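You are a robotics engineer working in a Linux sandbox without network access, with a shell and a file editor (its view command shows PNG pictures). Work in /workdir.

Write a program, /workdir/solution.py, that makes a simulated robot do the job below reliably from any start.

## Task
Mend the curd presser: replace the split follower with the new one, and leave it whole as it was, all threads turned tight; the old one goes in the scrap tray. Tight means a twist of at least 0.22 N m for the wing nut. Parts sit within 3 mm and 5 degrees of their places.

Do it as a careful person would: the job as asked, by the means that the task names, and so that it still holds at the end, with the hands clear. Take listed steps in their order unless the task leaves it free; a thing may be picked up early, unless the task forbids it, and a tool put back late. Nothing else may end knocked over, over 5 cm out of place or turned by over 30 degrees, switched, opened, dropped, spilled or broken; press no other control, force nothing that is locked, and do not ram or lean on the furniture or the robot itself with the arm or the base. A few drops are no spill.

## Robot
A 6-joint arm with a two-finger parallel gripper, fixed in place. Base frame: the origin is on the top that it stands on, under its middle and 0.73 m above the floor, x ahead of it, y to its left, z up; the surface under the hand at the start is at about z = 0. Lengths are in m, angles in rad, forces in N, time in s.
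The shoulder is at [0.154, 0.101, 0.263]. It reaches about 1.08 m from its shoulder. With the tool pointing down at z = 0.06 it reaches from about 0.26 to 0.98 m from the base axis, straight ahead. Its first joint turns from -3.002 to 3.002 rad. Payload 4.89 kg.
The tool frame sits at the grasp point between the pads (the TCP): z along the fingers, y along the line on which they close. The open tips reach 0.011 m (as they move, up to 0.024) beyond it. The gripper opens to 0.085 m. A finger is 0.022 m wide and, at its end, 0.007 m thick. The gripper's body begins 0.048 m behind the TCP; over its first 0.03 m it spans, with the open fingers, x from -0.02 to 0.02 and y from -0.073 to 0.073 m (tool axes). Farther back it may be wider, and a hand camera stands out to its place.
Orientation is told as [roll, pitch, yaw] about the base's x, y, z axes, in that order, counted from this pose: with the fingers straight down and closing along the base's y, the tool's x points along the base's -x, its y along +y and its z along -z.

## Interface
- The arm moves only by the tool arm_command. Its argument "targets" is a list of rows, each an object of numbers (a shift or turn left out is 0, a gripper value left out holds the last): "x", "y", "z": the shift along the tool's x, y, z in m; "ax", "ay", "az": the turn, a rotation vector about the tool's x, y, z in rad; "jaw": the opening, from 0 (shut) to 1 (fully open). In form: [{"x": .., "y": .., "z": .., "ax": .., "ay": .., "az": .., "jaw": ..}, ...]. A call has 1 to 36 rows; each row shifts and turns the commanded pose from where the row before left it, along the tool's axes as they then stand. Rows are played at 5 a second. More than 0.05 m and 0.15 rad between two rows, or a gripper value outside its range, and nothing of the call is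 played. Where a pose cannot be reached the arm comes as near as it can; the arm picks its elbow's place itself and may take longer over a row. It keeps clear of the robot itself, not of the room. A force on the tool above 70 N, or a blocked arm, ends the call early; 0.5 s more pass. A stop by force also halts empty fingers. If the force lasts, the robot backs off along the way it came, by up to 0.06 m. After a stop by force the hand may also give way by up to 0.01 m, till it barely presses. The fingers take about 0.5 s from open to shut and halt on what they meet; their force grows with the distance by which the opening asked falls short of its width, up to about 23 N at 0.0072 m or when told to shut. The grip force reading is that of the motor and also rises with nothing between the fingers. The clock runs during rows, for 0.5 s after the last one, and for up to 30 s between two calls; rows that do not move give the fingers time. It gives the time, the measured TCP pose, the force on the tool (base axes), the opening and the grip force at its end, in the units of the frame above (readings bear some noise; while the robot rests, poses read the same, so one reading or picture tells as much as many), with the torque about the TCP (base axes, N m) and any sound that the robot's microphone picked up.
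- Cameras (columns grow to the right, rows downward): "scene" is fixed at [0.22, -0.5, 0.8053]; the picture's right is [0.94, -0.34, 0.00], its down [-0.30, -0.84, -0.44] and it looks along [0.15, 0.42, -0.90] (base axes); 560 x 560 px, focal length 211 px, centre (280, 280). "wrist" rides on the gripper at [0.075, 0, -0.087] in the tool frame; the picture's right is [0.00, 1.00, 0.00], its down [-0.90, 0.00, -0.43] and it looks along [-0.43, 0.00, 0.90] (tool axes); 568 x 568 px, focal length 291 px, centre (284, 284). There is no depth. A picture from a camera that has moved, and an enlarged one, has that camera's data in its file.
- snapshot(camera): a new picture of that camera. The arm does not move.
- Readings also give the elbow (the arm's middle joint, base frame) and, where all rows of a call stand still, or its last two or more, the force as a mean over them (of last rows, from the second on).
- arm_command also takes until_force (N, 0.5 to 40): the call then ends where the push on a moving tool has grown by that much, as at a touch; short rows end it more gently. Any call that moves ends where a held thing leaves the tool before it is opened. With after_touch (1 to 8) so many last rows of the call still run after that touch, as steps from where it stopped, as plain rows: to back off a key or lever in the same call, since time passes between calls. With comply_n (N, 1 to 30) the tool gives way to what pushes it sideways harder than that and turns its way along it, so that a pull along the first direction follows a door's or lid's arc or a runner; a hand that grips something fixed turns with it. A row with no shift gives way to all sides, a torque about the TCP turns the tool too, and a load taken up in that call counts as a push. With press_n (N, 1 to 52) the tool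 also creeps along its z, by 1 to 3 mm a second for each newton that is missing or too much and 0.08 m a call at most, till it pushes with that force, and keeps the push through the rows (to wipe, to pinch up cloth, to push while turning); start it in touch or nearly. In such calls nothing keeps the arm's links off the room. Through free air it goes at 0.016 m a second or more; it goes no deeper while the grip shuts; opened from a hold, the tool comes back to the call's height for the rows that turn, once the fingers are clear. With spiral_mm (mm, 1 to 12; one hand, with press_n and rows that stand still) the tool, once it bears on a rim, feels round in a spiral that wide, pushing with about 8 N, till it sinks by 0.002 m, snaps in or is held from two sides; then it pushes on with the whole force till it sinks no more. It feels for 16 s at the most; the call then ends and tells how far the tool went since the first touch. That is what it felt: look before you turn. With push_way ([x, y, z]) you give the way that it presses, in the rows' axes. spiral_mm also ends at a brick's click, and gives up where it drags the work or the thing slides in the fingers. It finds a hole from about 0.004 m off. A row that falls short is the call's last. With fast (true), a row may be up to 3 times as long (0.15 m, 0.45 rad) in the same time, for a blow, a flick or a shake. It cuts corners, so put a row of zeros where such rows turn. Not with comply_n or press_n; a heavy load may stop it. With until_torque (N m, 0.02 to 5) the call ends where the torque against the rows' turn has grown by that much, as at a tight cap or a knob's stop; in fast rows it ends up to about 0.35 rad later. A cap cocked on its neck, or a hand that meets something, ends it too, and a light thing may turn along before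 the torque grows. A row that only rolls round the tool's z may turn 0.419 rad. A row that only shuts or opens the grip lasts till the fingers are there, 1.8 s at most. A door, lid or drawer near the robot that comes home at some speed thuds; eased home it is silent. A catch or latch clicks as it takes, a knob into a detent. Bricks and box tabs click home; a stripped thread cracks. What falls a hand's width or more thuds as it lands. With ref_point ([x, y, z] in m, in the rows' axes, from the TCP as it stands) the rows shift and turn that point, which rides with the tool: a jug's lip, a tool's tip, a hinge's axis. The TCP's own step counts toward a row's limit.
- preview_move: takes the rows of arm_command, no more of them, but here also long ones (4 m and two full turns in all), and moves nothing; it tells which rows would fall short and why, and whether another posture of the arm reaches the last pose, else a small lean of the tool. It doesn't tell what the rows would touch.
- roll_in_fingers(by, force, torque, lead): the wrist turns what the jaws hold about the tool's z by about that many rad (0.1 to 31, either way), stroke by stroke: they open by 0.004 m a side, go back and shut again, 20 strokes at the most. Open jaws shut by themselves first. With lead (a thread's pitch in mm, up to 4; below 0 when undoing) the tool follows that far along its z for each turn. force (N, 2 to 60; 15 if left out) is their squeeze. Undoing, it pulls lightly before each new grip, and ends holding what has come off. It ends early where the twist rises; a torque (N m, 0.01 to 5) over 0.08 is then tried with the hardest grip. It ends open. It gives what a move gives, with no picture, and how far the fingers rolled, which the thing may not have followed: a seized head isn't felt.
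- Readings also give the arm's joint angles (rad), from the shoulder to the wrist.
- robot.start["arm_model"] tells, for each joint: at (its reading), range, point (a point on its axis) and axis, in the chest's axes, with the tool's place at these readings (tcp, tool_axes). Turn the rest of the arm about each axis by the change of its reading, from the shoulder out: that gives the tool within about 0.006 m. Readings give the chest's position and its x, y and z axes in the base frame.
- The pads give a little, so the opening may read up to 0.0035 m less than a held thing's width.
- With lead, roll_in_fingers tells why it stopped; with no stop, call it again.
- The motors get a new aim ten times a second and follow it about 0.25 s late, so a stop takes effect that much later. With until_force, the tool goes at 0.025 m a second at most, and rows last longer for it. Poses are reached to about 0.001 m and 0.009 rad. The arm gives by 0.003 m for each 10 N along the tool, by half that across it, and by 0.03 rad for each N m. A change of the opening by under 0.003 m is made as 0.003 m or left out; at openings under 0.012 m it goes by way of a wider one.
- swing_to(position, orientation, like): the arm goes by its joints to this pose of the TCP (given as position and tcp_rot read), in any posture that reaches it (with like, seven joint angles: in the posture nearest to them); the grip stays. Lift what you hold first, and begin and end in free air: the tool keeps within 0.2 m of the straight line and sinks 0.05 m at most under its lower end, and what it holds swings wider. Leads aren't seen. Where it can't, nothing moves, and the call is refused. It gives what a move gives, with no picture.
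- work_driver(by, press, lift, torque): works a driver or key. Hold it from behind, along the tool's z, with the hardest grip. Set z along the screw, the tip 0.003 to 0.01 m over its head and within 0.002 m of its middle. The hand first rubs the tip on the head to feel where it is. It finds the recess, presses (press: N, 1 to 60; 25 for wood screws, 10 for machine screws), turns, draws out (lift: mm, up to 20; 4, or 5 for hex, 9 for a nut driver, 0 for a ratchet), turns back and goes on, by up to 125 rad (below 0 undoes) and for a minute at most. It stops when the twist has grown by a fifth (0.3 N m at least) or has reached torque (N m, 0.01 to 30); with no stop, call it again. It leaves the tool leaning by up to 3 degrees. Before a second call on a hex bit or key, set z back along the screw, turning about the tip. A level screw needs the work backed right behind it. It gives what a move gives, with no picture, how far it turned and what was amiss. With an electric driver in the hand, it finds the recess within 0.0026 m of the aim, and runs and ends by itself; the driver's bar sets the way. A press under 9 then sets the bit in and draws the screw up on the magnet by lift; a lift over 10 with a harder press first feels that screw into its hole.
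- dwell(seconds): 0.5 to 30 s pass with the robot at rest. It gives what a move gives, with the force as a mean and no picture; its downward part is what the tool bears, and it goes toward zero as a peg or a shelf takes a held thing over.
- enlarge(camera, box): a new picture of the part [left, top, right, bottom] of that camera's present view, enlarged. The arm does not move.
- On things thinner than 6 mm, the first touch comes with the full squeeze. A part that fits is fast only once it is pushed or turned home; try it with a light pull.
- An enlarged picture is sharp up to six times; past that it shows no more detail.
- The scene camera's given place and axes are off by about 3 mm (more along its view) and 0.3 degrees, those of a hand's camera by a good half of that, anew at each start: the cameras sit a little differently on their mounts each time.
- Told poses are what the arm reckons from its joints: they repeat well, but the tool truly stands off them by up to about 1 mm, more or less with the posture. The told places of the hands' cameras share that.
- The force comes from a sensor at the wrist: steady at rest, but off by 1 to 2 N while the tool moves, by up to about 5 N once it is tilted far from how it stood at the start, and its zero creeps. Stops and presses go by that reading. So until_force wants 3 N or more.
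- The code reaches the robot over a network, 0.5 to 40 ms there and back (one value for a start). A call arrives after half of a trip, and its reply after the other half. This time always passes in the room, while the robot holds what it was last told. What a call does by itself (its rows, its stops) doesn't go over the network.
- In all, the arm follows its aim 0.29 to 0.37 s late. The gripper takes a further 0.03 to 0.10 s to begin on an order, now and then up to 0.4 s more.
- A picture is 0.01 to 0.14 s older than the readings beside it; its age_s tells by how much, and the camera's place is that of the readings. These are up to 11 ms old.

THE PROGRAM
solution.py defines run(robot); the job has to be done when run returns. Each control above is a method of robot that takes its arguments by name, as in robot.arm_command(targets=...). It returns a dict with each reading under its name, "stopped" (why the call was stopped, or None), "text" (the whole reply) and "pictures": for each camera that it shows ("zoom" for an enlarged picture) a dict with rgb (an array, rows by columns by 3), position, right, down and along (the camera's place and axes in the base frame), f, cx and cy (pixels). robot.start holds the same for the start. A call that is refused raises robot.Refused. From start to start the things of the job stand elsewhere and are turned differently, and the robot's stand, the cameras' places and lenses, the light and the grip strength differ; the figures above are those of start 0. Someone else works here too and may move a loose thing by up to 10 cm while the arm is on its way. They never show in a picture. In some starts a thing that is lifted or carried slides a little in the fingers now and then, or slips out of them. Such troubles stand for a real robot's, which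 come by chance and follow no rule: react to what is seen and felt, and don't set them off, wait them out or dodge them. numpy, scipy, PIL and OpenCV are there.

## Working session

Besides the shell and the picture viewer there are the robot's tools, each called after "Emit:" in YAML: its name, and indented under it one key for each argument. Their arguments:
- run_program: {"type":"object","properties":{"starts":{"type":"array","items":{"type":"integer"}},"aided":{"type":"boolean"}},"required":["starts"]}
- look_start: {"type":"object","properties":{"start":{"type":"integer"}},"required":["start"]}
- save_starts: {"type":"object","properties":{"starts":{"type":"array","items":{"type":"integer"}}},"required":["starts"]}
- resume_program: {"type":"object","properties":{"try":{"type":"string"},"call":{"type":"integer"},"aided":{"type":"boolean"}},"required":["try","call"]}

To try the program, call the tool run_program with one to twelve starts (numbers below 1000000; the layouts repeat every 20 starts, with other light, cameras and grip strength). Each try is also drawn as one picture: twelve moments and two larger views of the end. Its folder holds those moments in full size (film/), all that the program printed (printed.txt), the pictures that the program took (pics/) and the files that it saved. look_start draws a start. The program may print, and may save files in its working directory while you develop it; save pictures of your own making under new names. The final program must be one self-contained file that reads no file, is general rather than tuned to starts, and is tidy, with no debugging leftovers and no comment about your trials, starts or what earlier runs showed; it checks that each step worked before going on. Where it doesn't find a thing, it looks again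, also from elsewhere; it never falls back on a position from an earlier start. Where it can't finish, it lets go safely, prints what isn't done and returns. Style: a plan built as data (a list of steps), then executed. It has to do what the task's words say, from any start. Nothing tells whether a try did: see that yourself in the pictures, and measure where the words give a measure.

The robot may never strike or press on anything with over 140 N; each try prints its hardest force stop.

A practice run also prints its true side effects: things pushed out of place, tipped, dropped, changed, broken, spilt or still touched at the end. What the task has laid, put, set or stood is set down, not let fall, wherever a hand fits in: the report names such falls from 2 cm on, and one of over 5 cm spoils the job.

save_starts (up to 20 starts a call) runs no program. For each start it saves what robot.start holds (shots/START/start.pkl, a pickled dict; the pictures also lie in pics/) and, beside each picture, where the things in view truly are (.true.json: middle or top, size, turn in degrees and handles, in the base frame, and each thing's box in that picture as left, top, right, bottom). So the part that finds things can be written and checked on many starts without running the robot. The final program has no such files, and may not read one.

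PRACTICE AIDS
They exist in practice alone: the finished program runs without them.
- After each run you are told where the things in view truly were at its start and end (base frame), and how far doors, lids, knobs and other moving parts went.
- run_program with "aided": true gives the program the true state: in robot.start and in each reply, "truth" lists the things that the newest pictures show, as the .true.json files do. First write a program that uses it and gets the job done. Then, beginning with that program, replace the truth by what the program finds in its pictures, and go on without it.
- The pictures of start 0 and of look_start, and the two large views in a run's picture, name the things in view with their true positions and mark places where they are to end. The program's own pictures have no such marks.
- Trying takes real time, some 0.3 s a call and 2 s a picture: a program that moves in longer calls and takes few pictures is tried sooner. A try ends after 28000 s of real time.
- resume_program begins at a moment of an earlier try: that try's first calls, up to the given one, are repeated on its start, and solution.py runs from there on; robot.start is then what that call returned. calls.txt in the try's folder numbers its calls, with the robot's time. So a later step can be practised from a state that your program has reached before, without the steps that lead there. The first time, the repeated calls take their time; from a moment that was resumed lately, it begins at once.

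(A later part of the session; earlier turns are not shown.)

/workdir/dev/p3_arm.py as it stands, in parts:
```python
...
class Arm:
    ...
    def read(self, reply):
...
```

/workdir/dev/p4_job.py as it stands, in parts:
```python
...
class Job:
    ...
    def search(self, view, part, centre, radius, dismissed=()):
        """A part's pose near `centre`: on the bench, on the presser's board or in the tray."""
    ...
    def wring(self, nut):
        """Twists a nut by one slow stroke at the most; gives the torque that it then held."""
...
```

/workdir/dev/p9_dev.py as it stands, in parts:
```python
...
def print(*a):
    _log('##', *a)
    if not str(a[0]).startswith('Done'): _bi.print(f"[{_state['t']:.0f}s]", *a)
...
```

```bash
cd /workdir && echo "=== 11"; grep -n "##" runs/017_start11/log.txt | tail -8; sed -n '/Done: put the far nut on its stud/,$p' runs/017_start11/log.txt | grep -E "FIT|##|until_torque|wring" | cut -c1-190
```

```text
=== 11
388:## Done: put the new follower in the mould.
427:## Done: put the cross bar on the studs.
466:## Done: put the far nut on its stud.
522:## Done: screw the far nut down.
562:## Done: put the near nut on its stud.
619:## Done: screw the near nut down.
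695:## Could not tighten the near nut: the nut does not come tight.
696:## Not done: tighten the near nut; tighten the far nut; check the presser; lift the hand clear.
## Done: put the far nut on its stud.
   FIT44 nut view_nut.view_at.best_fit s0.98 of1 (249.4 -505.2 162.6 y-89.6 p0.0 r0.0)  TRUE [250, -505] z163 y-90.0 t0
421 t590.1 run_down.spin.roll n4{'until_torque': 0.12} p 249.6 -505.4 188.5 r -2 0 -3027 j7 1.56 F[-0.3, 0.2, 1.5] Tz0.02 g18.0  
425 t597.9 run_down.spin.roll n8{'until_torque': 0.12} p 249.5 -505.4 187.9 r 0 2 -3027 j7 1.56 F[-0.1, 0.3, 0.8] Tz0.02 g18.0  
429 t605.0 run_down.spin.roll n8{'until_torque': 0.12} p 249.9 -505.3 187.3 r 0 2 -3027 j7 1.56 F[-0.3, -0.4, 0.8] Tz0.02 g18.0  
433 t612.4 run_down.spin.roll n8{'until_torque': 0.12} p 249.2 -505.2 186.4 r 1 2 -3033 j7 1.57 F[-1.0, 0.5, 0.9] Tz0.03 g18.0  
437 t619.3 run_down.spin.roll n8{'until_torque': 0.12} p 249.7 -505.2 185.8 r 2 -2 -3021 j7 1.56 F[-0.5, 0.3, 1.0] Tz0.03 g18.0  
441 t626.6 run_down.spin.roll n8{'until_torque': 0.12} p 249.4 -505.1 185.8 r 2 0 -3021 j7 1.56 F[-0.7, 0.0, 1.1] Tz0.03 g18.0  
445 t633.9 run_down.spin.roll n8{'until_torque': 0.12} p 249.5 -505.3 184.9 r 2 2 -3022 j7 1.56 F[-0.6, 0.3, 0.5] Tz0.02 g18.0  
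449 t641.5 run_down.spin.roll n8{'until_torque': 0.12} p 249.5 -505.3 184.0 r 0 0 -3027 j7 1.56 F[-0.1, -0.3, 1.2] Tz0.02 g18.0  
453 t648.8 run_down.spin.roll n8{'until_torque': 0.12} p 249.8 -505.4 183.3 r 2 -2 -3023 j7 1.56 F[-0.1, -0.1, 0.7] Tz0.02 g18.0  
457 t656.5 run_down.spin.roll n8{'until_torque': 0.12} p 249.4 -505.5 182.5 r -2 0 -3026 j7 1.56 F[-0.2, 1.5, 1.8] Tz-0.04 g18.0  
461 t662.4 run_down.spin.roll n3{'until_torque': 0.12} p 249.5 -505.1 182.7 r -2 0 -998 j7 -0.46 F[-0.6, 0.3, 0.5] Tz0.02 g18.0  
   FIT45 nut view_nut.view_at.best_fit s0.98 of1 (249.5 -505.1 157.1 y-62.5 p0.0 r0.0)  TRUE [250, -505] z157 y-63.0 t0
## Done: screw the far nut down.
   FIT46 nut search.sight.best_fit s0.81 of1 (79.7 -421.8 -0.0 y89.8 p0.0 r0.0)  TRUE [80, -421] z0 y-90.0 t0
   FIT47 nut approach.view_at.best_fit s0.95 of1 (79.6 -420.8 -0.0 y90.3 p0.0 r0.0)  TRUE [80, -421] z0 y-90.0 t0
   FIT48 nut lower.check_hold.best_fit s0.97 of1 (248.7 -333.7 188.7 y-89.7 p-0.4 r-0.7) inhand(-0.1 -0.1 -26.6 y-0.3 p-0.4 r-0.4) TRUE [249, -333] z189 y-90.0 t1
   FIT49 nut carry.view_at.best_fit s0.98 of1 (249.6 -335.1 163.2 y-89.9 p0.0 r0.0)  TRUE [250, -335] z163 y-90.0 t0
## Done: put the near nut on its stud.
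   FIT50 nut view_nut.view_at.best_fit s0.99 of1 (249.6 -335.2 162.9 y-90.0 p0.0 r0.0)  TRUE [250, -335] z163 y-90.0 t0
510 t710.1 run_down.spin.roll n4{'until_torque': 0.12} p 250.1 -335.2 189.0 r -2 2 -2974 j7 1.56 F[-0.5, -0.6, 1.7] Tz0.03 g18.0  
514 t717.2 run_down.spin.roll n8{'until_torque': 0.12} p 249.3 -335.3 188.1 r 2 -4 -2978 j7 1.57 F[-3.0, -2.2, 0.9] Tz0.02 g18.0  
518 t724.4 run_down.spin.roll n8{'until_torque': 0.12} p 249.3 -335.5 187.9 r 0 -2 -2973 j7 1.56 F[-0.8, 0.4, 2.0] Tz0.02 g18.0  
522 t731.7 run_down.spin.roll n8{'until_torque': 0.12} p 249.8 -335.3 186.7 r 2 -2 -2978 j7 1.57 F[-0.4, -0.3, 1.6] Tz0.05 g18.0  
526 t739.1 run_down.spin.roll n8{'until_torque': 0.12} p 249.5 -335.3 186.3 r 0 -2 -2974 j7 1.56 F[-0.1, -0.4, 1.3] Tz0.04 g18.0  
530 t746.5 run_down.spin.roll n8{'until_torque': 0.12} p 249.7 -335.4 185.3 r 0 2 -2976 j7 1.56 F[-0.7, -0.2, 1.4] Tz0.03 g18.0  
534 t754.0 run_down.spin.roll n8{'until_torque': 0.12} p 249.5 -335.5 184.8 r 0 2 -2976 j7 1.56 F[-1.1, 0.5, 1.0] Tz0.04 g18.0  
538 t761.0 run_down.spin.roll n8{'until_torque': 0.12} p 249.6 -335.3 184.1 r 2 -2 -2978 j7 1.57 F[-0.7, 0.1, 1.1] Tz0.04 g18.0  
542 t768.3 run_down.spin.roll n8{'until_torque': 0.12} p 249.5 -335.4 184.2 r 0 2 -2974 j7 1.56 F[-3.3, -1.9, 3.6] Tz0.02 g18.0  
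546 t776.3 run_down.spin.roll n8{'until_torque': 0.12} p 249.8 -335.3 182.8 r 2 0 -2976 j7 1.56 F[-0.8, 0.3, 1.2] Tz0.04 g18.0  
550 t783.6 run_down.spin.roll n8{'until_torque': 0.12} p 249.5 -335.4 182.4 r -2 -5 -2970 j7 1.56 F[-0.6, -0.2, 0.7] Tz0.04 g18.0  
   FIT51 nut view_nut.view_at.best_fit s0.96 of1 (249.8 -335.3 156.5 y-176.8 p0.0 r0.0)  TRUE [250, -335] z157 y-177.0 t0
## Done: screw the near nut down.
   FIT52 nut view_nut.view_at.best_fit s0.92 of1 (249.3 -335.4 156.8 y-176.7 p0.0 r0.0)  TRUE [250, -335] z157 y-177.0 t0
566 t804.4 tighten.spin.roll n8{'until_torque': 0.12} p 249.9 -335.3 181.9 r -2 2 -2974 j7 1.56 F[2.0, 2.0, 1.6] Tz0.03 g18.0  
570 t810.0 tighten.spin.roll n1{'until_torque': 0.12} p 249.7 -335.3 182.7 r -2 4 75 j7 -1.48 F[-1.1, 1.0, 3.8] Tz0.04 g18.0  
   FIT53 nut view_nut.view_at.best_fit s0.97 of1 (249.1 -335.4 156.4 y3.4 p0.0 r0.0)  TRUE [250, -335] z156 y4.0 t0
576 t817.2 tighten.spin.roll n8{'until_torque': 0.12} p 249.7 -335.2 182.0 r 2 2 -2972 j7 1.56 F[1.9, -2.2, 0.9] Tz0.03 g18.0  
580 t822.9 tighten.spin.roll n1{'until_torque': 0.12} p 248.9 -335.3 182.0 r 0 0 77 j7 -1.49 F[-0.4, -0.2, 1.1] Tz0.03 g18.0  
   FIT54 nut view_nut.view_at.best_fit s0.97 of1 (249.2 -335.3 155.8 y3.5 p0.0 r0.0)  TRUE [250, -335] z156 y-176.0 t0
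586 t829.7 tighten.spin.roll n8{'until_torque': 0.12} p 250.5 -335.2 181.2 r 0 3 -2983 j7 1.57 F[4.5, -1.3, 0.9] Tz0.05 g18.0  
590 t835.6 tighten.spin.roll n1{'until_torque': 0.12} p 249.0 -335.6 182.3 r 2 5 73 j7 -1.48 F[-1.1, -0.2, 1.2] Tz0.05 g18.0  
   FIT55 nut view_nut.view_at.best_fit s0.95 of1 (249.2 -335.6 154.9 y3.2 p0.0 r0.0)  TRUE [250, -335] z155 y3.0 t0
596 t842.1 tighten.spin.roll n8{'until_torque': 0.12} p 249.3 -335.0 182.3 r 2 4 -1145 j7 -0.27 F[-0.6, 0.4, 1.3] Tz-0.08 g18.0 stopped in row 4: the torque grew by the amount asked; the com
   FIT56 nut view_nut.view_at.best_fit s0.93 of1 (249.5 -335.3 154.4 y-65.7 p0.0 r0.0)  TRUE [250, -335] z155 y-66.0 t0
600 t845.1 wring.wind_back.roll n1 p 249.4 -335.0 182.2 r 2 4 -1143 j7 -0.27 F[-0.9, 0.2, 1.3] Tz0.01 g50.8  
601 t846.0 wring.settle.move n1 p 249.3 -334.9 180.0 r 2 4 -1143 j7 -0.27 F[-0.6, 0.1, 1.5] Tz0.0 g50.8  
602 t847.3 tighten.wring.jaws n1 p 249.3 -334.9 180.1 r 2 2 -1143 j7 -0.27 F[-0.9, -0.2, 1.9] Tz0.01 g18.0  
603 t848.7 tighten.wring n4 p 249.3 -334.9 180.1 r 4 2 -1241 j7 -0.17 F[-1.7, 0.4, 2.2] Tz0.08 g18.0  
604 t850.2 tighten.wring n4 p 249.3 -334.8 180.0 r 4 -2 -1338 j7 -0.07 F[-1.6, 0.3, 1.8] Tz0.11 g18.0  
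605 t851.6 tighten.wring n4 p 249.3 -334.8 180.0 r 8 -2 -1440 j7 0.02 F[-0.9, -0.4, 0.6] Tz0.09 g18.0  
606 t853.1 tighten.wring n4 p 249.5 -334.8 179.9 r 0 -2 -1537 j7 0.13 F[-0.3, -0.2, 1.3] Tz0.11 g18.0  
607 t854.6 tighten.wring n4 p 249.6 -334.8 179.9 r 0 -2 -1640 j7 0.23 F[-0.3, -0.4, 1.4] Tz0.11 g18.0  
608 t856.0 tighten.wring n4 p 249.6 -334.8 179.9 r 0 -2 -1738 j7 0.33 F[-0.2, -0.4, 1.4] Tz0.1 g18.0  
609 t858.4 tighten.wring n4 p 249.7 -334.7 179.9 r 0 -2 -1839 j7 0.43 F[0.0, 0.2, 1.5] Tz0.06 g18.0  
610 t859.8 tighten.wring n4 p 249.6 -335.0 180.0 r 2 0 -1937 j7 0.53 F[-1.1, -0.2, 1.5] Tz0.08 g17.6  
611 t861.3 tighten.wring n4 p 249.7 -334.9 180.1 r 2 2 -2042 j7 0.63 F[-0.9, -0.4, 1.5] Tz0.0 g17.2  
612 t862.7 tighten.wring n4 p 249.7 -335.0 180.2 r 2 2 -2143 j7 0.73 F[-0.9, -0.7, 1.4] Tz0.06 g16.8  
613 t864.2 tighten.wring n4 p 249.8 -334.9 180.2 r 2 2 -2236 j7 0.82 F[-0.7, 0.5, 1.4] Tz0.12 g16.8  
614 t865.6 tighten.wring n4 p 249.8 -335.0 180.2 r 2 3 -2334 j7 0.92 F[-1.0, -0.4, 0.9] Tz0.15 g16.8  
615 t867.1 tighten.wring n4 p 249.8 -335.0 180.2 r 2 4 -2433 j7 1.02 F[-0.8, 0.0, 1.5] Tz0.16 g16.8  
616 t868.6 tighten.wring n4 p 249.8 -335.1 180.2 r 4 5 -2538 j7 1.12 F[1.1, 1.6, 1.2] Tz0.16 g16.8  
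617 t870.0 tighten.wring n4 p 250.2 -335.0 180.2 r 3 2 -2634 j7 1.22 F[-1.2, -0.1, 1.5] Tz0.16 g16.8  
618 t871.5 tighten.wring n4 p 250.2 -335.0 180.2 r 3 2 -2735 j7 1.32 F[-0.9, -0.4, 1.3] Tz0.15 g16.8  
619 t873.4 tighten.wring.jaws n1 p 250.2 -334.9 180.0 r 4 2 -2746 j7 1.33 F[-0.5, 0.0, 0.9] Tz-0.02 g50.8  
   FIT57 nut view_nut.view_at.best_fit s0.95 of2 (249.6 -335.3 153.5 y-132.5 p0.0 r0.0)  TRUE [250, -335] z154 y-132.0 t0
## Could not tighten the near nut: the nut does not come tight.
## Not done: tighten the near nut; tighten the far nut; check the presser; lift the hand clear.
```

```bash
cd /workdir && echo "=== 4"; grep -B12 -A200 "slipped" runs/017_start4/log.txt | grep -E "FIT|##|left the tool" | cut -c1-260
```

```text
=== 4
   FIT42 nut approach.view_at.best_fit s0.90 of1 (130.7 -520.0 0.0 y90.1 p0.0 r0.0)  TRUE [131, -520] z0 y90.0 t0
462 t658.4 lower.travel.move n8 p 266.9 -451.2 260.0 r -4 -5 -1564 j7 0.15 F[0.0, -0.3, -0.5] Tz-0.02 g0.0 stopped in row 7: the held thing left the tool; the commanded pose is now the measured one heard: thud
##   it slipped from the fingers
   FIT43 nut search.sight.best_fit s0.57 of13 (235.9 -471.2 29.0 y-10.2 p-19.0 r92.0)  TRUE [231, -468] z24 y50.0 t0
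   FIT44 nut approach.view_at.best_fit s0.24 of1 (236.2 -471.7 29.0 y-8.3 p-19.0 r92.0)  TRUE [231, -468] z24 y50.0 t0
   FIT45 nut search.sight.best_fit s0.19 of3 (242.2 -482.7 29.0 y-64.4 p-19.0 r92.0)  TRUE [231, -468] z24 y50.0 t0
   FIT46 nut search.sight.best_fit s0.61 of13 (235.4 -492.5 29.0 y152.6 p19.0 r92.0)  TRUE [231, -468] z24 y50.0 t0
   FIT47 nut approach.view_at.best_fit s0.27 of1 (234.7 -493.9 29.0 y152.9 p19.0 r92.0)  TRUE [231, -468] z24 y50.0 t0
   FIT48 nut search.sight.best_fit s0.27 of7 (229.9 -502.5 20.0 y118.6 p0.0 r0.0)  TRUE [231, -468] z24 y50.0 t0
   FIT49 nut search.sight.best_fit s0.74 of8 (224.9 -525.3 29.0 y91.3 p19.0 r92.0)  TRUE [231, -468] z24 y50.0 t0
   FIT50 nut approach.view_at.best_fit s0.29 of1 (223.3 -523.9 29.0 y88.8 p19.0 r92.0)  TRUE [231, -468] z24 y50.0 t0
   FIT51 nut search.sight.best_fit s0.23 of10 (231.5 -517.9 20.0 y126.7 p0.0 r0.0)  TRUE [231, -468] z24 y50.0 t0
   FIT52 nut search.sight.best_fit s0.49 of7 (246.6 -534.6 29.0 y-95.7 p19.0 r92.0)  TRUE [231, -468] z24 y50.0 t0
   FIT53 nut search.sight.best_fit s0.51 of11 (226.0 -547.7 29.0 y99.1 p-19.0 r92.0)  TRUE [231, -468] z24 y50.0 t0
   FIT54 nut approach.view_at.best_fit s0.22 of1 (224.6 -547.1 29.0 y96.2 p-19.0 r92.0)  TRUE [231, -468] z24 y50.0 t0
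   FIT55 nut search.sight.best_fit s0.24 of7 (243.4 -529.7 29.0 y-88.0 p19.0 r92.0)  TRUE [231, -468] z24 y50.0 t0
   FIT56 nut search.sight.best_fit s0.46 of7 (247.0 -526.8 29.0 y-95.3 p19.0 r92.0)  TRUE [231, -468] z24 y50.0 t0
   FIT57 nut search.sight.best_fit s0.46 of7 (247.0 -526.6 29.0 y-95.5 p19.0 r92.0)  TRUE [231, -468] z24 y50.0 t0
   FIT58 nut search.sight.best_fit s0.57 of18 (484.6 -661.6 0.0 y123.0 p0.0 r0.0)  TRUE [300, -605] z157 y15.0 t0
   FIT59 nut approach.view_at.best_fit s0.11 of10 (487.6 -661.7 0.0 y157.3 p0.0 r0.0)  TRUE [300, -605] z157 y15.0 t0
   FIT60 nut search.sight.best_fit none of 0
   FIT61 nut search.sight.best_fit s0.58 of9 (522.9 -652.7 9.0 y-122.5 p-19.0 r92.0)  TRUE [300, -605] z157 y15.0 t0
   FIT62 nut approach.view_at.best_fit s0.00 of1 (522.9 -652.7 9.0 y-122.5 p-19.0 r92.0)  TRUE [300, -605] z157 y15.0 t0
   FIT63 nut search.sight.best_fit none of 0
## Could not put the near nut on its stud: it does not show where it should be.
## Not done: put the near nut on its stud; screw the near nut down; tighten the near nut; tighten the far nut; check the presser; lift the hand clear.
```

```bash
cd /workdir && cat > dev/wring.py <<'EOF'
import sys,re,glob
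for run in sys.argv[1:]:
  for d in sorted(glob.glob(f'/workdir/runs/{run}*')):
    L=open(d+'/log.txt').read().split('\n')
    try: i=next(k for k,l in enumerate(L) if 'Done: screw the far nut down' in l)
    except StopIteration: continue
    print('==',d.split('/')[-1])
    far=[l for l in L[:i] if 'FIT' in l][-1]
    print('  far run down to',re.search(r'\(\S+ \S+ (\S+)',far).group(1))
    i=next((k for k,l in enumerate(L) if 'Done: screw the near nut down' in l),len(L))
    out=[]
    for l in L[i:]:
        if 'FIT' in l and 'nut' in l:
            m=re.search(r'\(\S+ \S+ (\S+) y(\S+)',l); out.append(f'[z{m.group(1)} y{m.group(2)}]')
        elif re.search(r'tighten.wring n|wring.pause',l):
            m=re.search(r' r \S+ \S+ (\S+) .*Tz(\S+) g(\S+)',l); out.append(f"{float(m.group(1))*0.0573:.0f}:{m.group(2)}/{m.group(3)}")
        elif 'torque grew' in l: out.append('SNUG')
        elif 'Done: tighten' in l: print('  ',' '.join(out)); out=[]
    if len(out)>3: print('  ',' '.join(out))
EOF
python3 dev/wring.py 017 014
```

```text
== 017_start1
  far run down to 156.5
   [z156.7 y-146.6] [z155.9 y-146.8] [z155.4 y-146.9] SNUG [z154.7 y-94.7] -99:0.07/17.9 -105:0.02/17.7 -111:-0.05/17.2 -117:0.08/16.9 -122:0.14/16.9 -128:0.14/17.2 -134:0.19/17.2 -137:0.19/17.2 -139:0.18/17.2 -142:0.21/17.2 -145:0.22/17.2 -148:0.23/17.2 -151:0.31/17.2 -154:0.32/17.2 -154:0.17/17.2 -156:0.34/17.2 -156:0.18/17.2 -159:0.36/17.2 -159:0.21/17.2 -162:0.4/17.2 -162:0.24/17.2 -165:0.44/17.2 -165:0.3/17.2 -168:0.45/17.7 -168:0.28/17.7 -170:0.49/17.7 -171:0.33/17.7
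   [z156.5 y-154.0] SNUG [z156.6 y15.0] 10:0.06/17.9 5:-0.01/17.7 -1:-0.05/17.2 -6:0.08/16.9 -12:0.2/16.9 -15:0.19/17.2 -18:0.19/17.2 -21:0.23/17.2 -24:0.25/17.2 -26:0.31/17.2 -27:0.18/17.2 -29:0.28/17.2 -32:0.29/17.2 -35:0.29/17.2 -38:0.28/17.2 -41:0.23/17.2 -43:0.41/17.2 -44:0.2/17.2 -46:0.34/17.2 -47:0.21/17.2 -49:0.31/17.2 -49:0.17/17.2 -52:0.3/17.2 -55:0.35/17.2 -55:0.22/17.2 -58:0.35/17.2 -58:0.19/17.2 -60:0.37/17.2 -61:0.26/17.2 -63:0.39/17.7 -64:0.25/17.2 -66:0.61/17.7 -66:0.36/17.2
== 017_start10
  far run down to 156.4
   [z156.6 y-68.5] [z156.0 y-68.8] SNUG [z155.6 y-24.5] -30:0.08/18.1 -36:0.06/18.1 -41:0.06/17.6 -47:0.0/17.2 -53:0.06/16.8 -58:0.1/16.8 -64:0.12/16.8 -70:0.13/16.8 -75:0.18/16.8 -78:0.21/17.2 -81:0.21/17.2 -84:0.23/17.2 -87:0.3/17.2 -90:0.32/17.2 -90:0.15/17.2 -95:0.32/17.2 -96:0.18/17.2 -98:0.34/17.2 -98:0.18/17.2 -101:0.4/17.2 -101:0.19/17.2 -104:0.42/17.2 -104:0.22/17.2 -106:0.44/17.2 -107:0.24/17.2 -109:0.56/17.2 -110:0.28/17.2 -112:0.56/17.6 -113:0.28/17.6 -115:0.47/17.6 -115:0.29/17.6 [z155.1 y-84.3] SNUG [z155.4 y-84.0] -89:0.1/18.1 -95:0.04/17.6 -101:-0.01/17.2 -107:0.14/16.4 -112:0.29/17.2 -114:0.32/17.2 -115:0.22/17.2 -117:0.49/17.2 -118:0.29/17.2 -120:0.51/17.6 -120:0.35/17.6
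   [z156.3 y-64.0] SNUG [z156.3 y-72.5] -77:0.1/18.1 -83:0.04/17.6 -89:-0.01/17.2 -94:0.11/16.8 -100:0.24/16.8 -103:0.21/17.2 -106:0.3/17.2 -108:0.31/17.2 -109:0.19/17.2 -111:0.37/17.2 -112:0.18/17.2 -114:0.39/17.2 -114:0.21/17.2 -117:0.36/17.2 -117:0.21/17.2 -120:0.45/17.2 -120:0.19/17.2 -122:0.41/17.2 -123:0.22/17.2 -126:0.42/17.2 -126:0.22/17.2 -128:0.47/17.2 -129:0.21/17.2 -131:0.5/17.2 -132:0.23/17.2 -134:0.46/17.6 -134:0.24/17.2 -137:0.45/17.6 -137:0.24/17.6 -140:0.47/17.6 -140:0.25/17.6 -143:0.49/17.6 -143:0.25/17.2 -145:0.43/17.6 -146:0.26/17.2 -148:0.49/17.6 -149:0.28/17.2 -151:0.53/17.6 -152:0.33/17.6
== 017_start11
  far run down to 157.1
   [z156.8 y-176.7] [z156.4 y3.4] [z155.8 y3.5] [z154.9 y3.2] SNUG [z154.4 y-65.7] -71:0.08/18.0 -77:0.11/18.0 -83:0.09/18.0 -88:0.11/18.0 -94:0.11/18.0 -100:0.1/18.0 -105:0.06/18.0 -111:0.08/17.6 -117:0.0/17.2 -123:0.06/16.8 -128:0.12/16.8 -134:0.15/16.8 -139:0.16/16.8 -145:0.16/16.8 -151:0.16/16.8 -157:0.15/16.8 [z153.5 y-132.5]
== 017_start3
  far run down to 156.5
   [z156.5 y-69.7] [z156.0 y-69.8] SNUG [z155.5 y-33.6] -39:0.09/18.0 -45:0.01/18.0 -50:0.09/18.0 -56:0.07/17.6 -62:0.01/17.6 -68:-0.05/16.8 -73:0.1/16.8 -79:0.13/16.8 -85:0.16/16.8 -90:0.18/16.8 -93:0.22/16.8 -96:0.2/16.8 -99:0.23/16.8 -102:0.2/17.2 -105:0.2/17.2 -107:0.26/17.2 -110:0.25/17.2 -113:0.29/17.2 -116:0.28/17.2 -119:0.35/17.2 -119:0.17/17.2 -121:0.33/17.2 -122:0.19/17.2 -124:0.37/17.2 -125:0.19/17.2 [z154.6 y-94.4] SNUG [z155.4 y-94.2] -99:0.09/18.0 -105:0.01/17.6 -111:-0.05/17.2 -116:0.13/16.4 -122:0.25/17.2 -125:0.26/17.2 -127:0.4/17.2 -128:0.18/17.2 -130:0.42/17.2 -130:0.22/17.2 -133:0.54/17.2 -133:0.29/17.2 -136:0.56/17.2 -136:0.31/17.2 -138:0.54/17.6 -139:0.35/17.2
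   [z156.8 y-33.1] SNUG [z156.3 y-17.4] -23:0.1/18.0 -29:0.04/17.6 -35:-0.03/17.2 -40:0.11/16.8 -46:0.17/16.8 -51:0.18/17.2 -54:0.17/17.2 -60:0.2/17.2 -63:0.2/17.2 -65:0.22/17.2 -68:0.21/17.2 -71:0.23/17.2 -74:0.27/17.2 -77:0.26/17.2 -79:0.24/17.2 -83:0.24/17.2 -85:0.33/17.2 -86:0.13/17.2 -91:0.3/17.2 -94:0.36/17.2 -94:0.22/17.2 -97:0.37/17.2 -97:0.21/17.2 -99:0.36/17.2 -100:0.22/17.2 -102:0.44/17.2 -103:0.28/17.2 -105:0.45/17.2 -105:0.28/17.2 -108:0.43/17.2 -108:0.32/17.2 [z156.0 y-77.9] SNUG [z156.1 y-84.8] -90:0.07/18.0 -95:-0.04/17.6 -101:-0.04/17.2 -107:0.12/16.8 -112:0.33/17.2 -112:0.21/17.2 -115:0.34/17.2 -115:0.23/17.2 -118:0.45/17.2 -118:0.3/17.2 -120:0.56/17.2 -121:0.34/17.2
== 017_start4
  far run down to 156.3
== 017_start7
  far run down to 156.7
   [z156.5 y-68.0] [z156.1 y-67.9] SNUG [z155.6 y-26.5] -32:0.13/18.0 -37:0.14/18.0 -43:0.07/17.6 -49:0.06/17.2 -55:0.05/16.7 -60:0.14/16.7 -66:0.15/16.7 -72:0.18/16.7 -74:0.23/16.7 -77:0.21/16.7 -80:0.28/17.2 -83:0.27/17.2 -85:0.29/17.2 -88:0.34/17.2 -89:0.19/17.2 -91:0.31/17.2 -94:0.37/17.2 -95:0.21/17.2 -97:0.4/17.2 -97:0.22/17.2 -100:0.42/17.2 -100:0.24/17.2 -103:0.46/17.2 -103:0.25/17.2 -105:0.49/17.2 -106:0.26/17.2 -108:0.49/17.2 -109:0.26/17.2 -111:0.58/17.6 -111:0.3/17.6 -114:0.48/17.6 -114:0.3/17.6 -117:0.57/17.6 -117:0.39/17.6
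   [z156.6 y-68.3] SNUG [z156.4 y-51.0] -56:0.11/18.0 -62:0.07/17.6 -67:0.01/17.6 -73:0.02/16.7 -79:0.16/16.7 -84:0.18/16.7 -87:0.2/17.2 -90:0.24/17.2 -93:0.21/17.2 -95:0.27/17.2 -98:0.3/17.2 -101:0.32/17.2 -101:0.21/17.2 -104:0.3/17.2 -107:0.33/17.2 -107:0.18/17.2 -109:0.34/17.2 -110:0.27/17.2 -112:0.36/17.2 -113:0.25/17.2 -115:0.4/17.2 -115:0.22/17.2 -118:0.41/17.2 -118:0.28/17.2 -121:0.45/17.2 -121:0.33/17.2
== 017_start8
  far run down to 156.8
   [z156.7 y-54.0] [z156.0 y-53.3] [z155.4 y-52.8] SNUG [z155.2 y-46.7] -52:0.07/18.1 -57:0.1/18.1 -63:0.14/18.1 -69:0.12/18.1 -75:0.11/18.1 -80:0.06/17.7 -86:-0.02/17.3 -92:0.12/16.3 -97:0.16/16.7 -103:0.17/16.7 -106:0.17/16.7 -109:0.19/16.7 -112:0.19/16.7 -114:0.22/16.7 -117:0.22/17.3 -120:0.25/17.3 -123:0.26/17.3 -126:0.24/17.3 -129:0.25/17.3 -132:0.26/17.3 -134:0.31/17.3 -137:0.3/17.3 [z154.8 y-107.3] SNUG [z155.0 y-106.4] -112:0.09/18.1 -118:0.04/17.7 -123:-0.04/17.3 -129:0.14/16.3 -134:0.23/16.7 -137:0.25/17.3 -140:0.29/17.3 -143:0.35/17.3 -143:0.18/17.3 -148:0.45/17.3 -149:0.23/17.3 -151:0.45/17.7 -151:0.3/17.3 -154:0.51/17.7 -154:0.32/17.7 -156:0.53/17.7 -157:0.35/17.7
   [z157.0 y-1.2] SNUG [z156.8 y-8.7] -13:0.14/18.1 -19:0.07/17.7 -25:0.0/17.3 -31:0.13/16.7 -36:0.21/16.7 -39:0.2/17.3 -42:0.2/17.3 -45:0.2/17.3 -48:0.25/17.3 -50:0.23/17.3 -53:0.27/17.3 -56:0.3/17.3 -59:0.3/17.3 -62:0.29/17.3 -65:0.33/17.3 -65:0.21/17.3 -67:0.39/17.3 -68:0.17/17.3 -73:0.37/17.3 -74:0.18/17.3 -76:0.42/17.3 -76:0.28/17.3 -79:0.44/17.3 -79:0.22/17.3 -81:0.36/17.3 -82:0.23/17.3 -85:0.48/17.7 -85:0.23/17.3 -87:0.46/17.7 -87:0.25/17.3 -90:0.41/17.7 -90:0.26/17.7 -93:0.51/17.7 -93:0.3/17.7 -96:0.51/17.7 -96:0.32/17.7 -99:0.57/17.7 -99:0.33/17.7
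== 014_start17
  far run down to 156.5
   [z156.7 y-131.1] [z155.9 y-131.4] [z155.4 y-132.0] SNUG [z155.1 y-56.1] -61:0.09/17.9 -67:0.11/17.9 -72:0.13/17.9 -78:0.14/17.9 -84:0.08/17.6 -90:0.03/17.3 -95:0.07/16.6 -101:0.14/16.6 -107:0.16/16.6 -112:0.21/16.6 -115:0.2/16.6 -118:0.19/16.6 -121:0.21/17.3 -124:0.24/17.3 -126:0.24/17.3 -129:0.25/17.3 -132:0.29/17.3 -135:0.31/17.3 -138:0.33/17.3 -141:0.39/17.3 -141:0.17/17.3 -146:0.4/17.3 -146:0.23/17.3 [z154.3 y-115.9] SNUG [z154.7 y-114.9] -120:0.12/17.9 -126:0.04/17.6 -132:-0.02/17.3 -137:0.13/16.6 -143:0.32/17.3 -146:0.33/17.3 -146:0.21/17.3 -148:0.36/17.3 -149:0.21/17.3 -151:0.5/17.3 -152:0.21/17.3 -154:0.54/17.3 -154:0.22/17.3 -157:0.54/17.3 -157:0.31/17.3 -159:0.55/17.3 -160:0.36/17.3
   [z156.7 y-172.6] SNUG [z156.5 y8.4] 3:0.14/17.9 -3:0.07/17.6 -9:0.01/17.3 -14:0.13/16.6 -20:0.2/16.6 -23:0.17/16.6 -25:0.24/17.3 -28:0.19/17.3 -31:0.22/17.3 -34:0.22/17.3 -37:0.2/17.3 -39:0.2/17.3 -42:0.25/17.3 -45:0.23/17.3 -48:0.28/17.3 -51:0.27/17.3 -54:0.24/17.3 -57:0.27/17.3 -60:0.28/17.3 -62:0.27/17.3 -65:0.31/17.3 -68:0.31/17.3 -71:0.39/17.3 -71:0.2/17.3 -74:0.44/17.3 -74:0.28/17.3 -77:0.43/17.3 -77:0.22/17.3 -79:0.48/17.3 -80:0.37/17.3
== 014_start5
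  far run down to 156.9
== 014_start6
  far run down to 156.6
   [z157.0 y85.9] [z156.6 y86.2] [z155.8 y86.2] SNUG [z155.5 y73.3] 69:0.07/17.9 63:0.1/17.9 57:0.1/17.9 51:0.06/17.7 45:-0.01/17.3 40:0.08/16.8 34:0.11/16.8 28:0.12/16.8 23:0.14/16.8 17:0.13/16.8 11:0.15/17.3 6:0.17/17.3 3:0.23/17.3 0:0.22/17.3 -3:0.27/17.3 -6:0.36/17.3 -6:0.17/17.3 -8:0.29/17.3 -11:0.32/17.3 -11:0.19/17.3 -14:0.39/17.3 -15:0.22/17.3 -17:0.4/17.7 -17:0.25/17.3 [z154.9 y13.2] SNUG [z155.3 y13.5] 8:0.05/17.9 2:0.03/17.7 -3:-0.04/17.3 -9:0.08/16.3 -14:0.24/17.3 -17:0.3/17.3 -20:0.4/17.7 -20:0.24/17.3 -23:0.45/17.7 -23:0.28/17.7 -25:0.49/17.7 -26:0.31/17.7 -28:0.52/17.7 -28:0.32/17.7 -31:0.57/17.7 -31:0.34/17.7
   [z156.6 y21.6] SNUG [z156.3 y13.3] 8:0.09/17.9 2:0.02/17.7 -3:-0.02/17.3 -9:0.12/16.3 -15:0.26/17.3 -17:0.24/17.3 -20:0.28/17.3 -23:0.31/17.3 -26:0.43/17.3 -26:0.2/17.3 -28:0.35/17.3 -29:0.24/17.3 -31:0.36/17.3 -32:0.22/17.3 -34:0.35/17.7 -35:0.19/17.3 -37:0.44/17.7 -38:0.24/17.3 -40:0.41/17.7 -40:0.26/17.7 -43:0.45/17.7 -43:0.26/17.7 -46:0.45/17.7 -46:0.27/17.7 -49:0.45/17.7 -49:0.27/17.7 -51:0.51/17.7 -52:0.3/17.7 -54:0.49/17.7 -55:0.3/17.7 -57:0.54/17.7 -57:0.32/17.7 -60:0.51/17.7 -60:0.32/17.7 -63:0.58/17.7 -63:0.39/17.7
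== 014_start9
  far run down to 156.7
   [z156.5 y-174.3] [z156.1 y5.2] [z155.5 y5.5] SNUG [z154.6 y-86.5] -91:0.09/17.9 -97:0.08/17.5 -103:0.04/17.2 -108:0.03/16.8 -114:0.11/16.8 -120:0.17/16.8 -126:0.2/17.2 -128:0.2/17.2 -131:0.25/17.2 -134:0.22/17.2 -137:0.24/17.2 -140:0.26/17.2 -142:0.24/17.2 -145:0.28/17.2 -148:0.27/17.2 -151:0.3/17.2 -154:0.34/17.5 -154:0.2/17.2 -156:0.36/17.5 -157:0.2/17.2 -159:0.34/17.5 -160:0.21/17.5 -162:0.39/17.5 -163:0.24/17.5 -165:0.41/17.5 -165:0.28/17.5 -168:0.54/17.5 -168:0.3/17.5 -170:0.49/17.5 -171:0.31/17.5 -174:0.53/17.9 -174:0.37/17.5
   [z156.9 y-149.5] SNUG [z156.5 y18.7] 13:0.11/17.9 8:0.03/17.5 2:0.01/17.2 -3:0.12/16.8 -9:0.19/16.8 -12:0.19/17.2 -15:0.21/17.2 -18:0.22/17.2 -20:0.22/17.2 -23:0.26/17.2 -26:0.25/17.2 -29:0.26/17.5 -32:0.26/17.5 -34:0.36/17.5 -35:0.21/17.2 -37:0.28/17.5 -40:0.36/17.5 -41:0.23/17.5 -43:0.34/17.5 -43:0.23/17.2 -46:0.31/17.2 -49:0.37/17.5 -49:0.21/17.5 -52:0.36/17.5 -52:0.23/17.2 -55:0.3/17.5 -57:0.43/17.5 -58:0.23/17.5 -60:0.47/17.5 -61:0.29/17.5 -63:0.44/17.5 -63:0.32/17.5
```

```bash
cd /workdir && ls runs/017_start4/film runs/017_start4/pics | tail -30; cat dev/t_show.py; cat dev/t_fits.py; cat dev/tools.py
```

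```text
489_zoom.json
489_zoom.png
496_wrist.json
496_wrist.png
501_zoom.json
501_zoom.png
516_wrist.json
516_wrist.png
522_zoom.json
522_zoom.png
526_wrist.json
526_wrist.png
530_zoom.json
530_zoom.png
534_wrist.json
534_wrist.png
540_zoom.json
540_zoom.png
544_wrist.json
544_wrist.png
548_zoom.json
548_zoom.png
553_wrist.json
553_wrist.png
560_zoom.json
560_zoom.png
564_wrist.json
564_wrist.png
571_zoom.json
571_zoom.png
from t_fits import *
S=load('p1_vision','p2_seek')
SH=dict(nut=S.NUT,bar=S.BAR,follower=S.FOLLOWER,tray=S.TRAY,presser=S.PRESSER,mould=S.MOULD)
ims=[]
for a in sys.argv[1:]:
    r,rest=a.split('/'); s,n=rest.split('#')
    v,d=loadfit(S,f"/workdir/runs/{r}_start{s}/fits/{int(n):03d}.pkl")
    ims.append(draw(S,v,[(SH[d['shape']],d['pose'])] if d['pose'] is not None else [],1,f"{a} {d['shape']} {d['grade']:.2f}"))
sheet(ims,cols=min(3,len(ims)),size=560)
from tools import *
def loadfit(S,path):
    d=pickle.load(open(path,'rb'))
    rgb=cv2.imdecode(d['png'],1)[...,::-1].copy()
    v=S.View(dict(rgb=rgb,f=d['focal'],cx=d['centre'][0]+.5,cy=d['centre'][1]+.5),d['camera'],S.Shape(d['solids']))
    return v,d
if __name__=='__main__':
    S=load('p1_vision','p2_seek')
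    SH=dict(nut=S.NUT,bar=S.BAR,follower=S.FOLLOWER,tray=S.TRAY,presser=S.PRESSER,mould=S.MOULD)
    ims=[]
    for n in sys.argv[2:]:
        v,d=loadfit(S,f"/workdir/runs/{sys.argv[1]}/fits/{int(n):03d}.pkl")
        ims.append(draw(S,v,[(SH[d['shape']],d['pose'])] if d['pose'] is not None else [],1,f"{n} {d['shape']} {d['grade']:.2f}"))
    sheet(ims,cols=min(3,len(ims)),size=560)
import pickle, json, glob, sys, time, numpy as np, cv2, math
from scipy.spatial.transform import Rotation
np.set_printoptions(precision=2,suppress=True,linewidth=200)
import importlib.util, types
def load(*parts):
    m=types.ModuleType('sol')
    src='\n'.join(open(f'/workdir/dev/{p}.py').read() for p in parts)
    exec(compile(src,'sol','exec'),m.__dict__); return m
def toolpose(pos,rot):
    T=np.eye(4); T[:3,:3]=Rotation.from_euler('xyz',rot).as_matrix()@np.diag([-1.,1,-1]); T[:3,3]=pos; return T
def draw(S,view,items,zoom=1,text=''):
    im=cv2.resize(view.rgb.clip(0,255).astype('u1'),None,fx=zoom,fy=zoom,interpolation=cv2.INTER_CUBIC)
    for shape,pose in items:
        pts,across,found,w=S.match_edges(view,shape,pose,0)
        if not len(pts): continue
        px=view.project(S.apply(pose,pts)); miss=np.abs(((px-found)*across).sum(1))
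        sl=max(1.2,0.25e-3*view.scale(pose[:3,3]))
        for p,m,ww in zip(px,miss,w):
            cv2.circle(im,tuple(int(round(x*16)) for x in (p+0.5)*zoom-0.5),16,(0,255,0) if m<sl and ww>0.2 else (255,0,255),-1,cv2.LINE_AA,4)
    cv2.putText(im,text,(4,16),0,0.5,(255,255,0),1)
    return im
def sheet(ims,out='/tmp/m.png',cols=3,size=None):
    size=size or ims[0].shape[0]; rows=(len(ims)+cols-1)//cols
    W=np.zeros((rows*size,cols*size,3),'u1')
    for k,im in enumerate(ims): W[k//cols*size:(k//cols+1)*size,k%cols*size:(k%cols+1)*size]=cv2.resize(im,(size,size),interpolation=cv2.INTER_AREA)
    cv2.imwrite(out,W[...,::-1])
def truepose(S,t):
    return S.shift(t['centre'][0],t['centre'][1],t['foot_top_z'][0])@S.turn(z=math.radians(t['yaw']))
def readpic(path):
    d=json.load(open(path[:-4]+'.json')); d['rgb']=cv2.imread(path)[...,::-1].copy(); return d
def tool_of(pic):
    # tool pose from the told wrist camera
    C=np.eye(4); C[:3,:3]=Rotation.from_matrix(np.column_stack([pic['right'],pic['down'],pic['along']])).as_matrix(); C[:3,3]=pic['position']
    M=np.eye(4); a=0.4444; M[:3,:3]=np.column_stack([[0,1,0],[-math.cos(a),0,-math.sin(a)],[-math.sin(a),0,math.cos(a)]]); M[:3,3]=[0.075,0,-0.087]
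    return C@np.linalg.inv(M)
```

```bash
cd /workdir/dev && python3 t_show.py 017/4#43 017/4#44 017/4#46 && cp /tmp/m.png /tmp/m1.png
```

```text
(no output)
```

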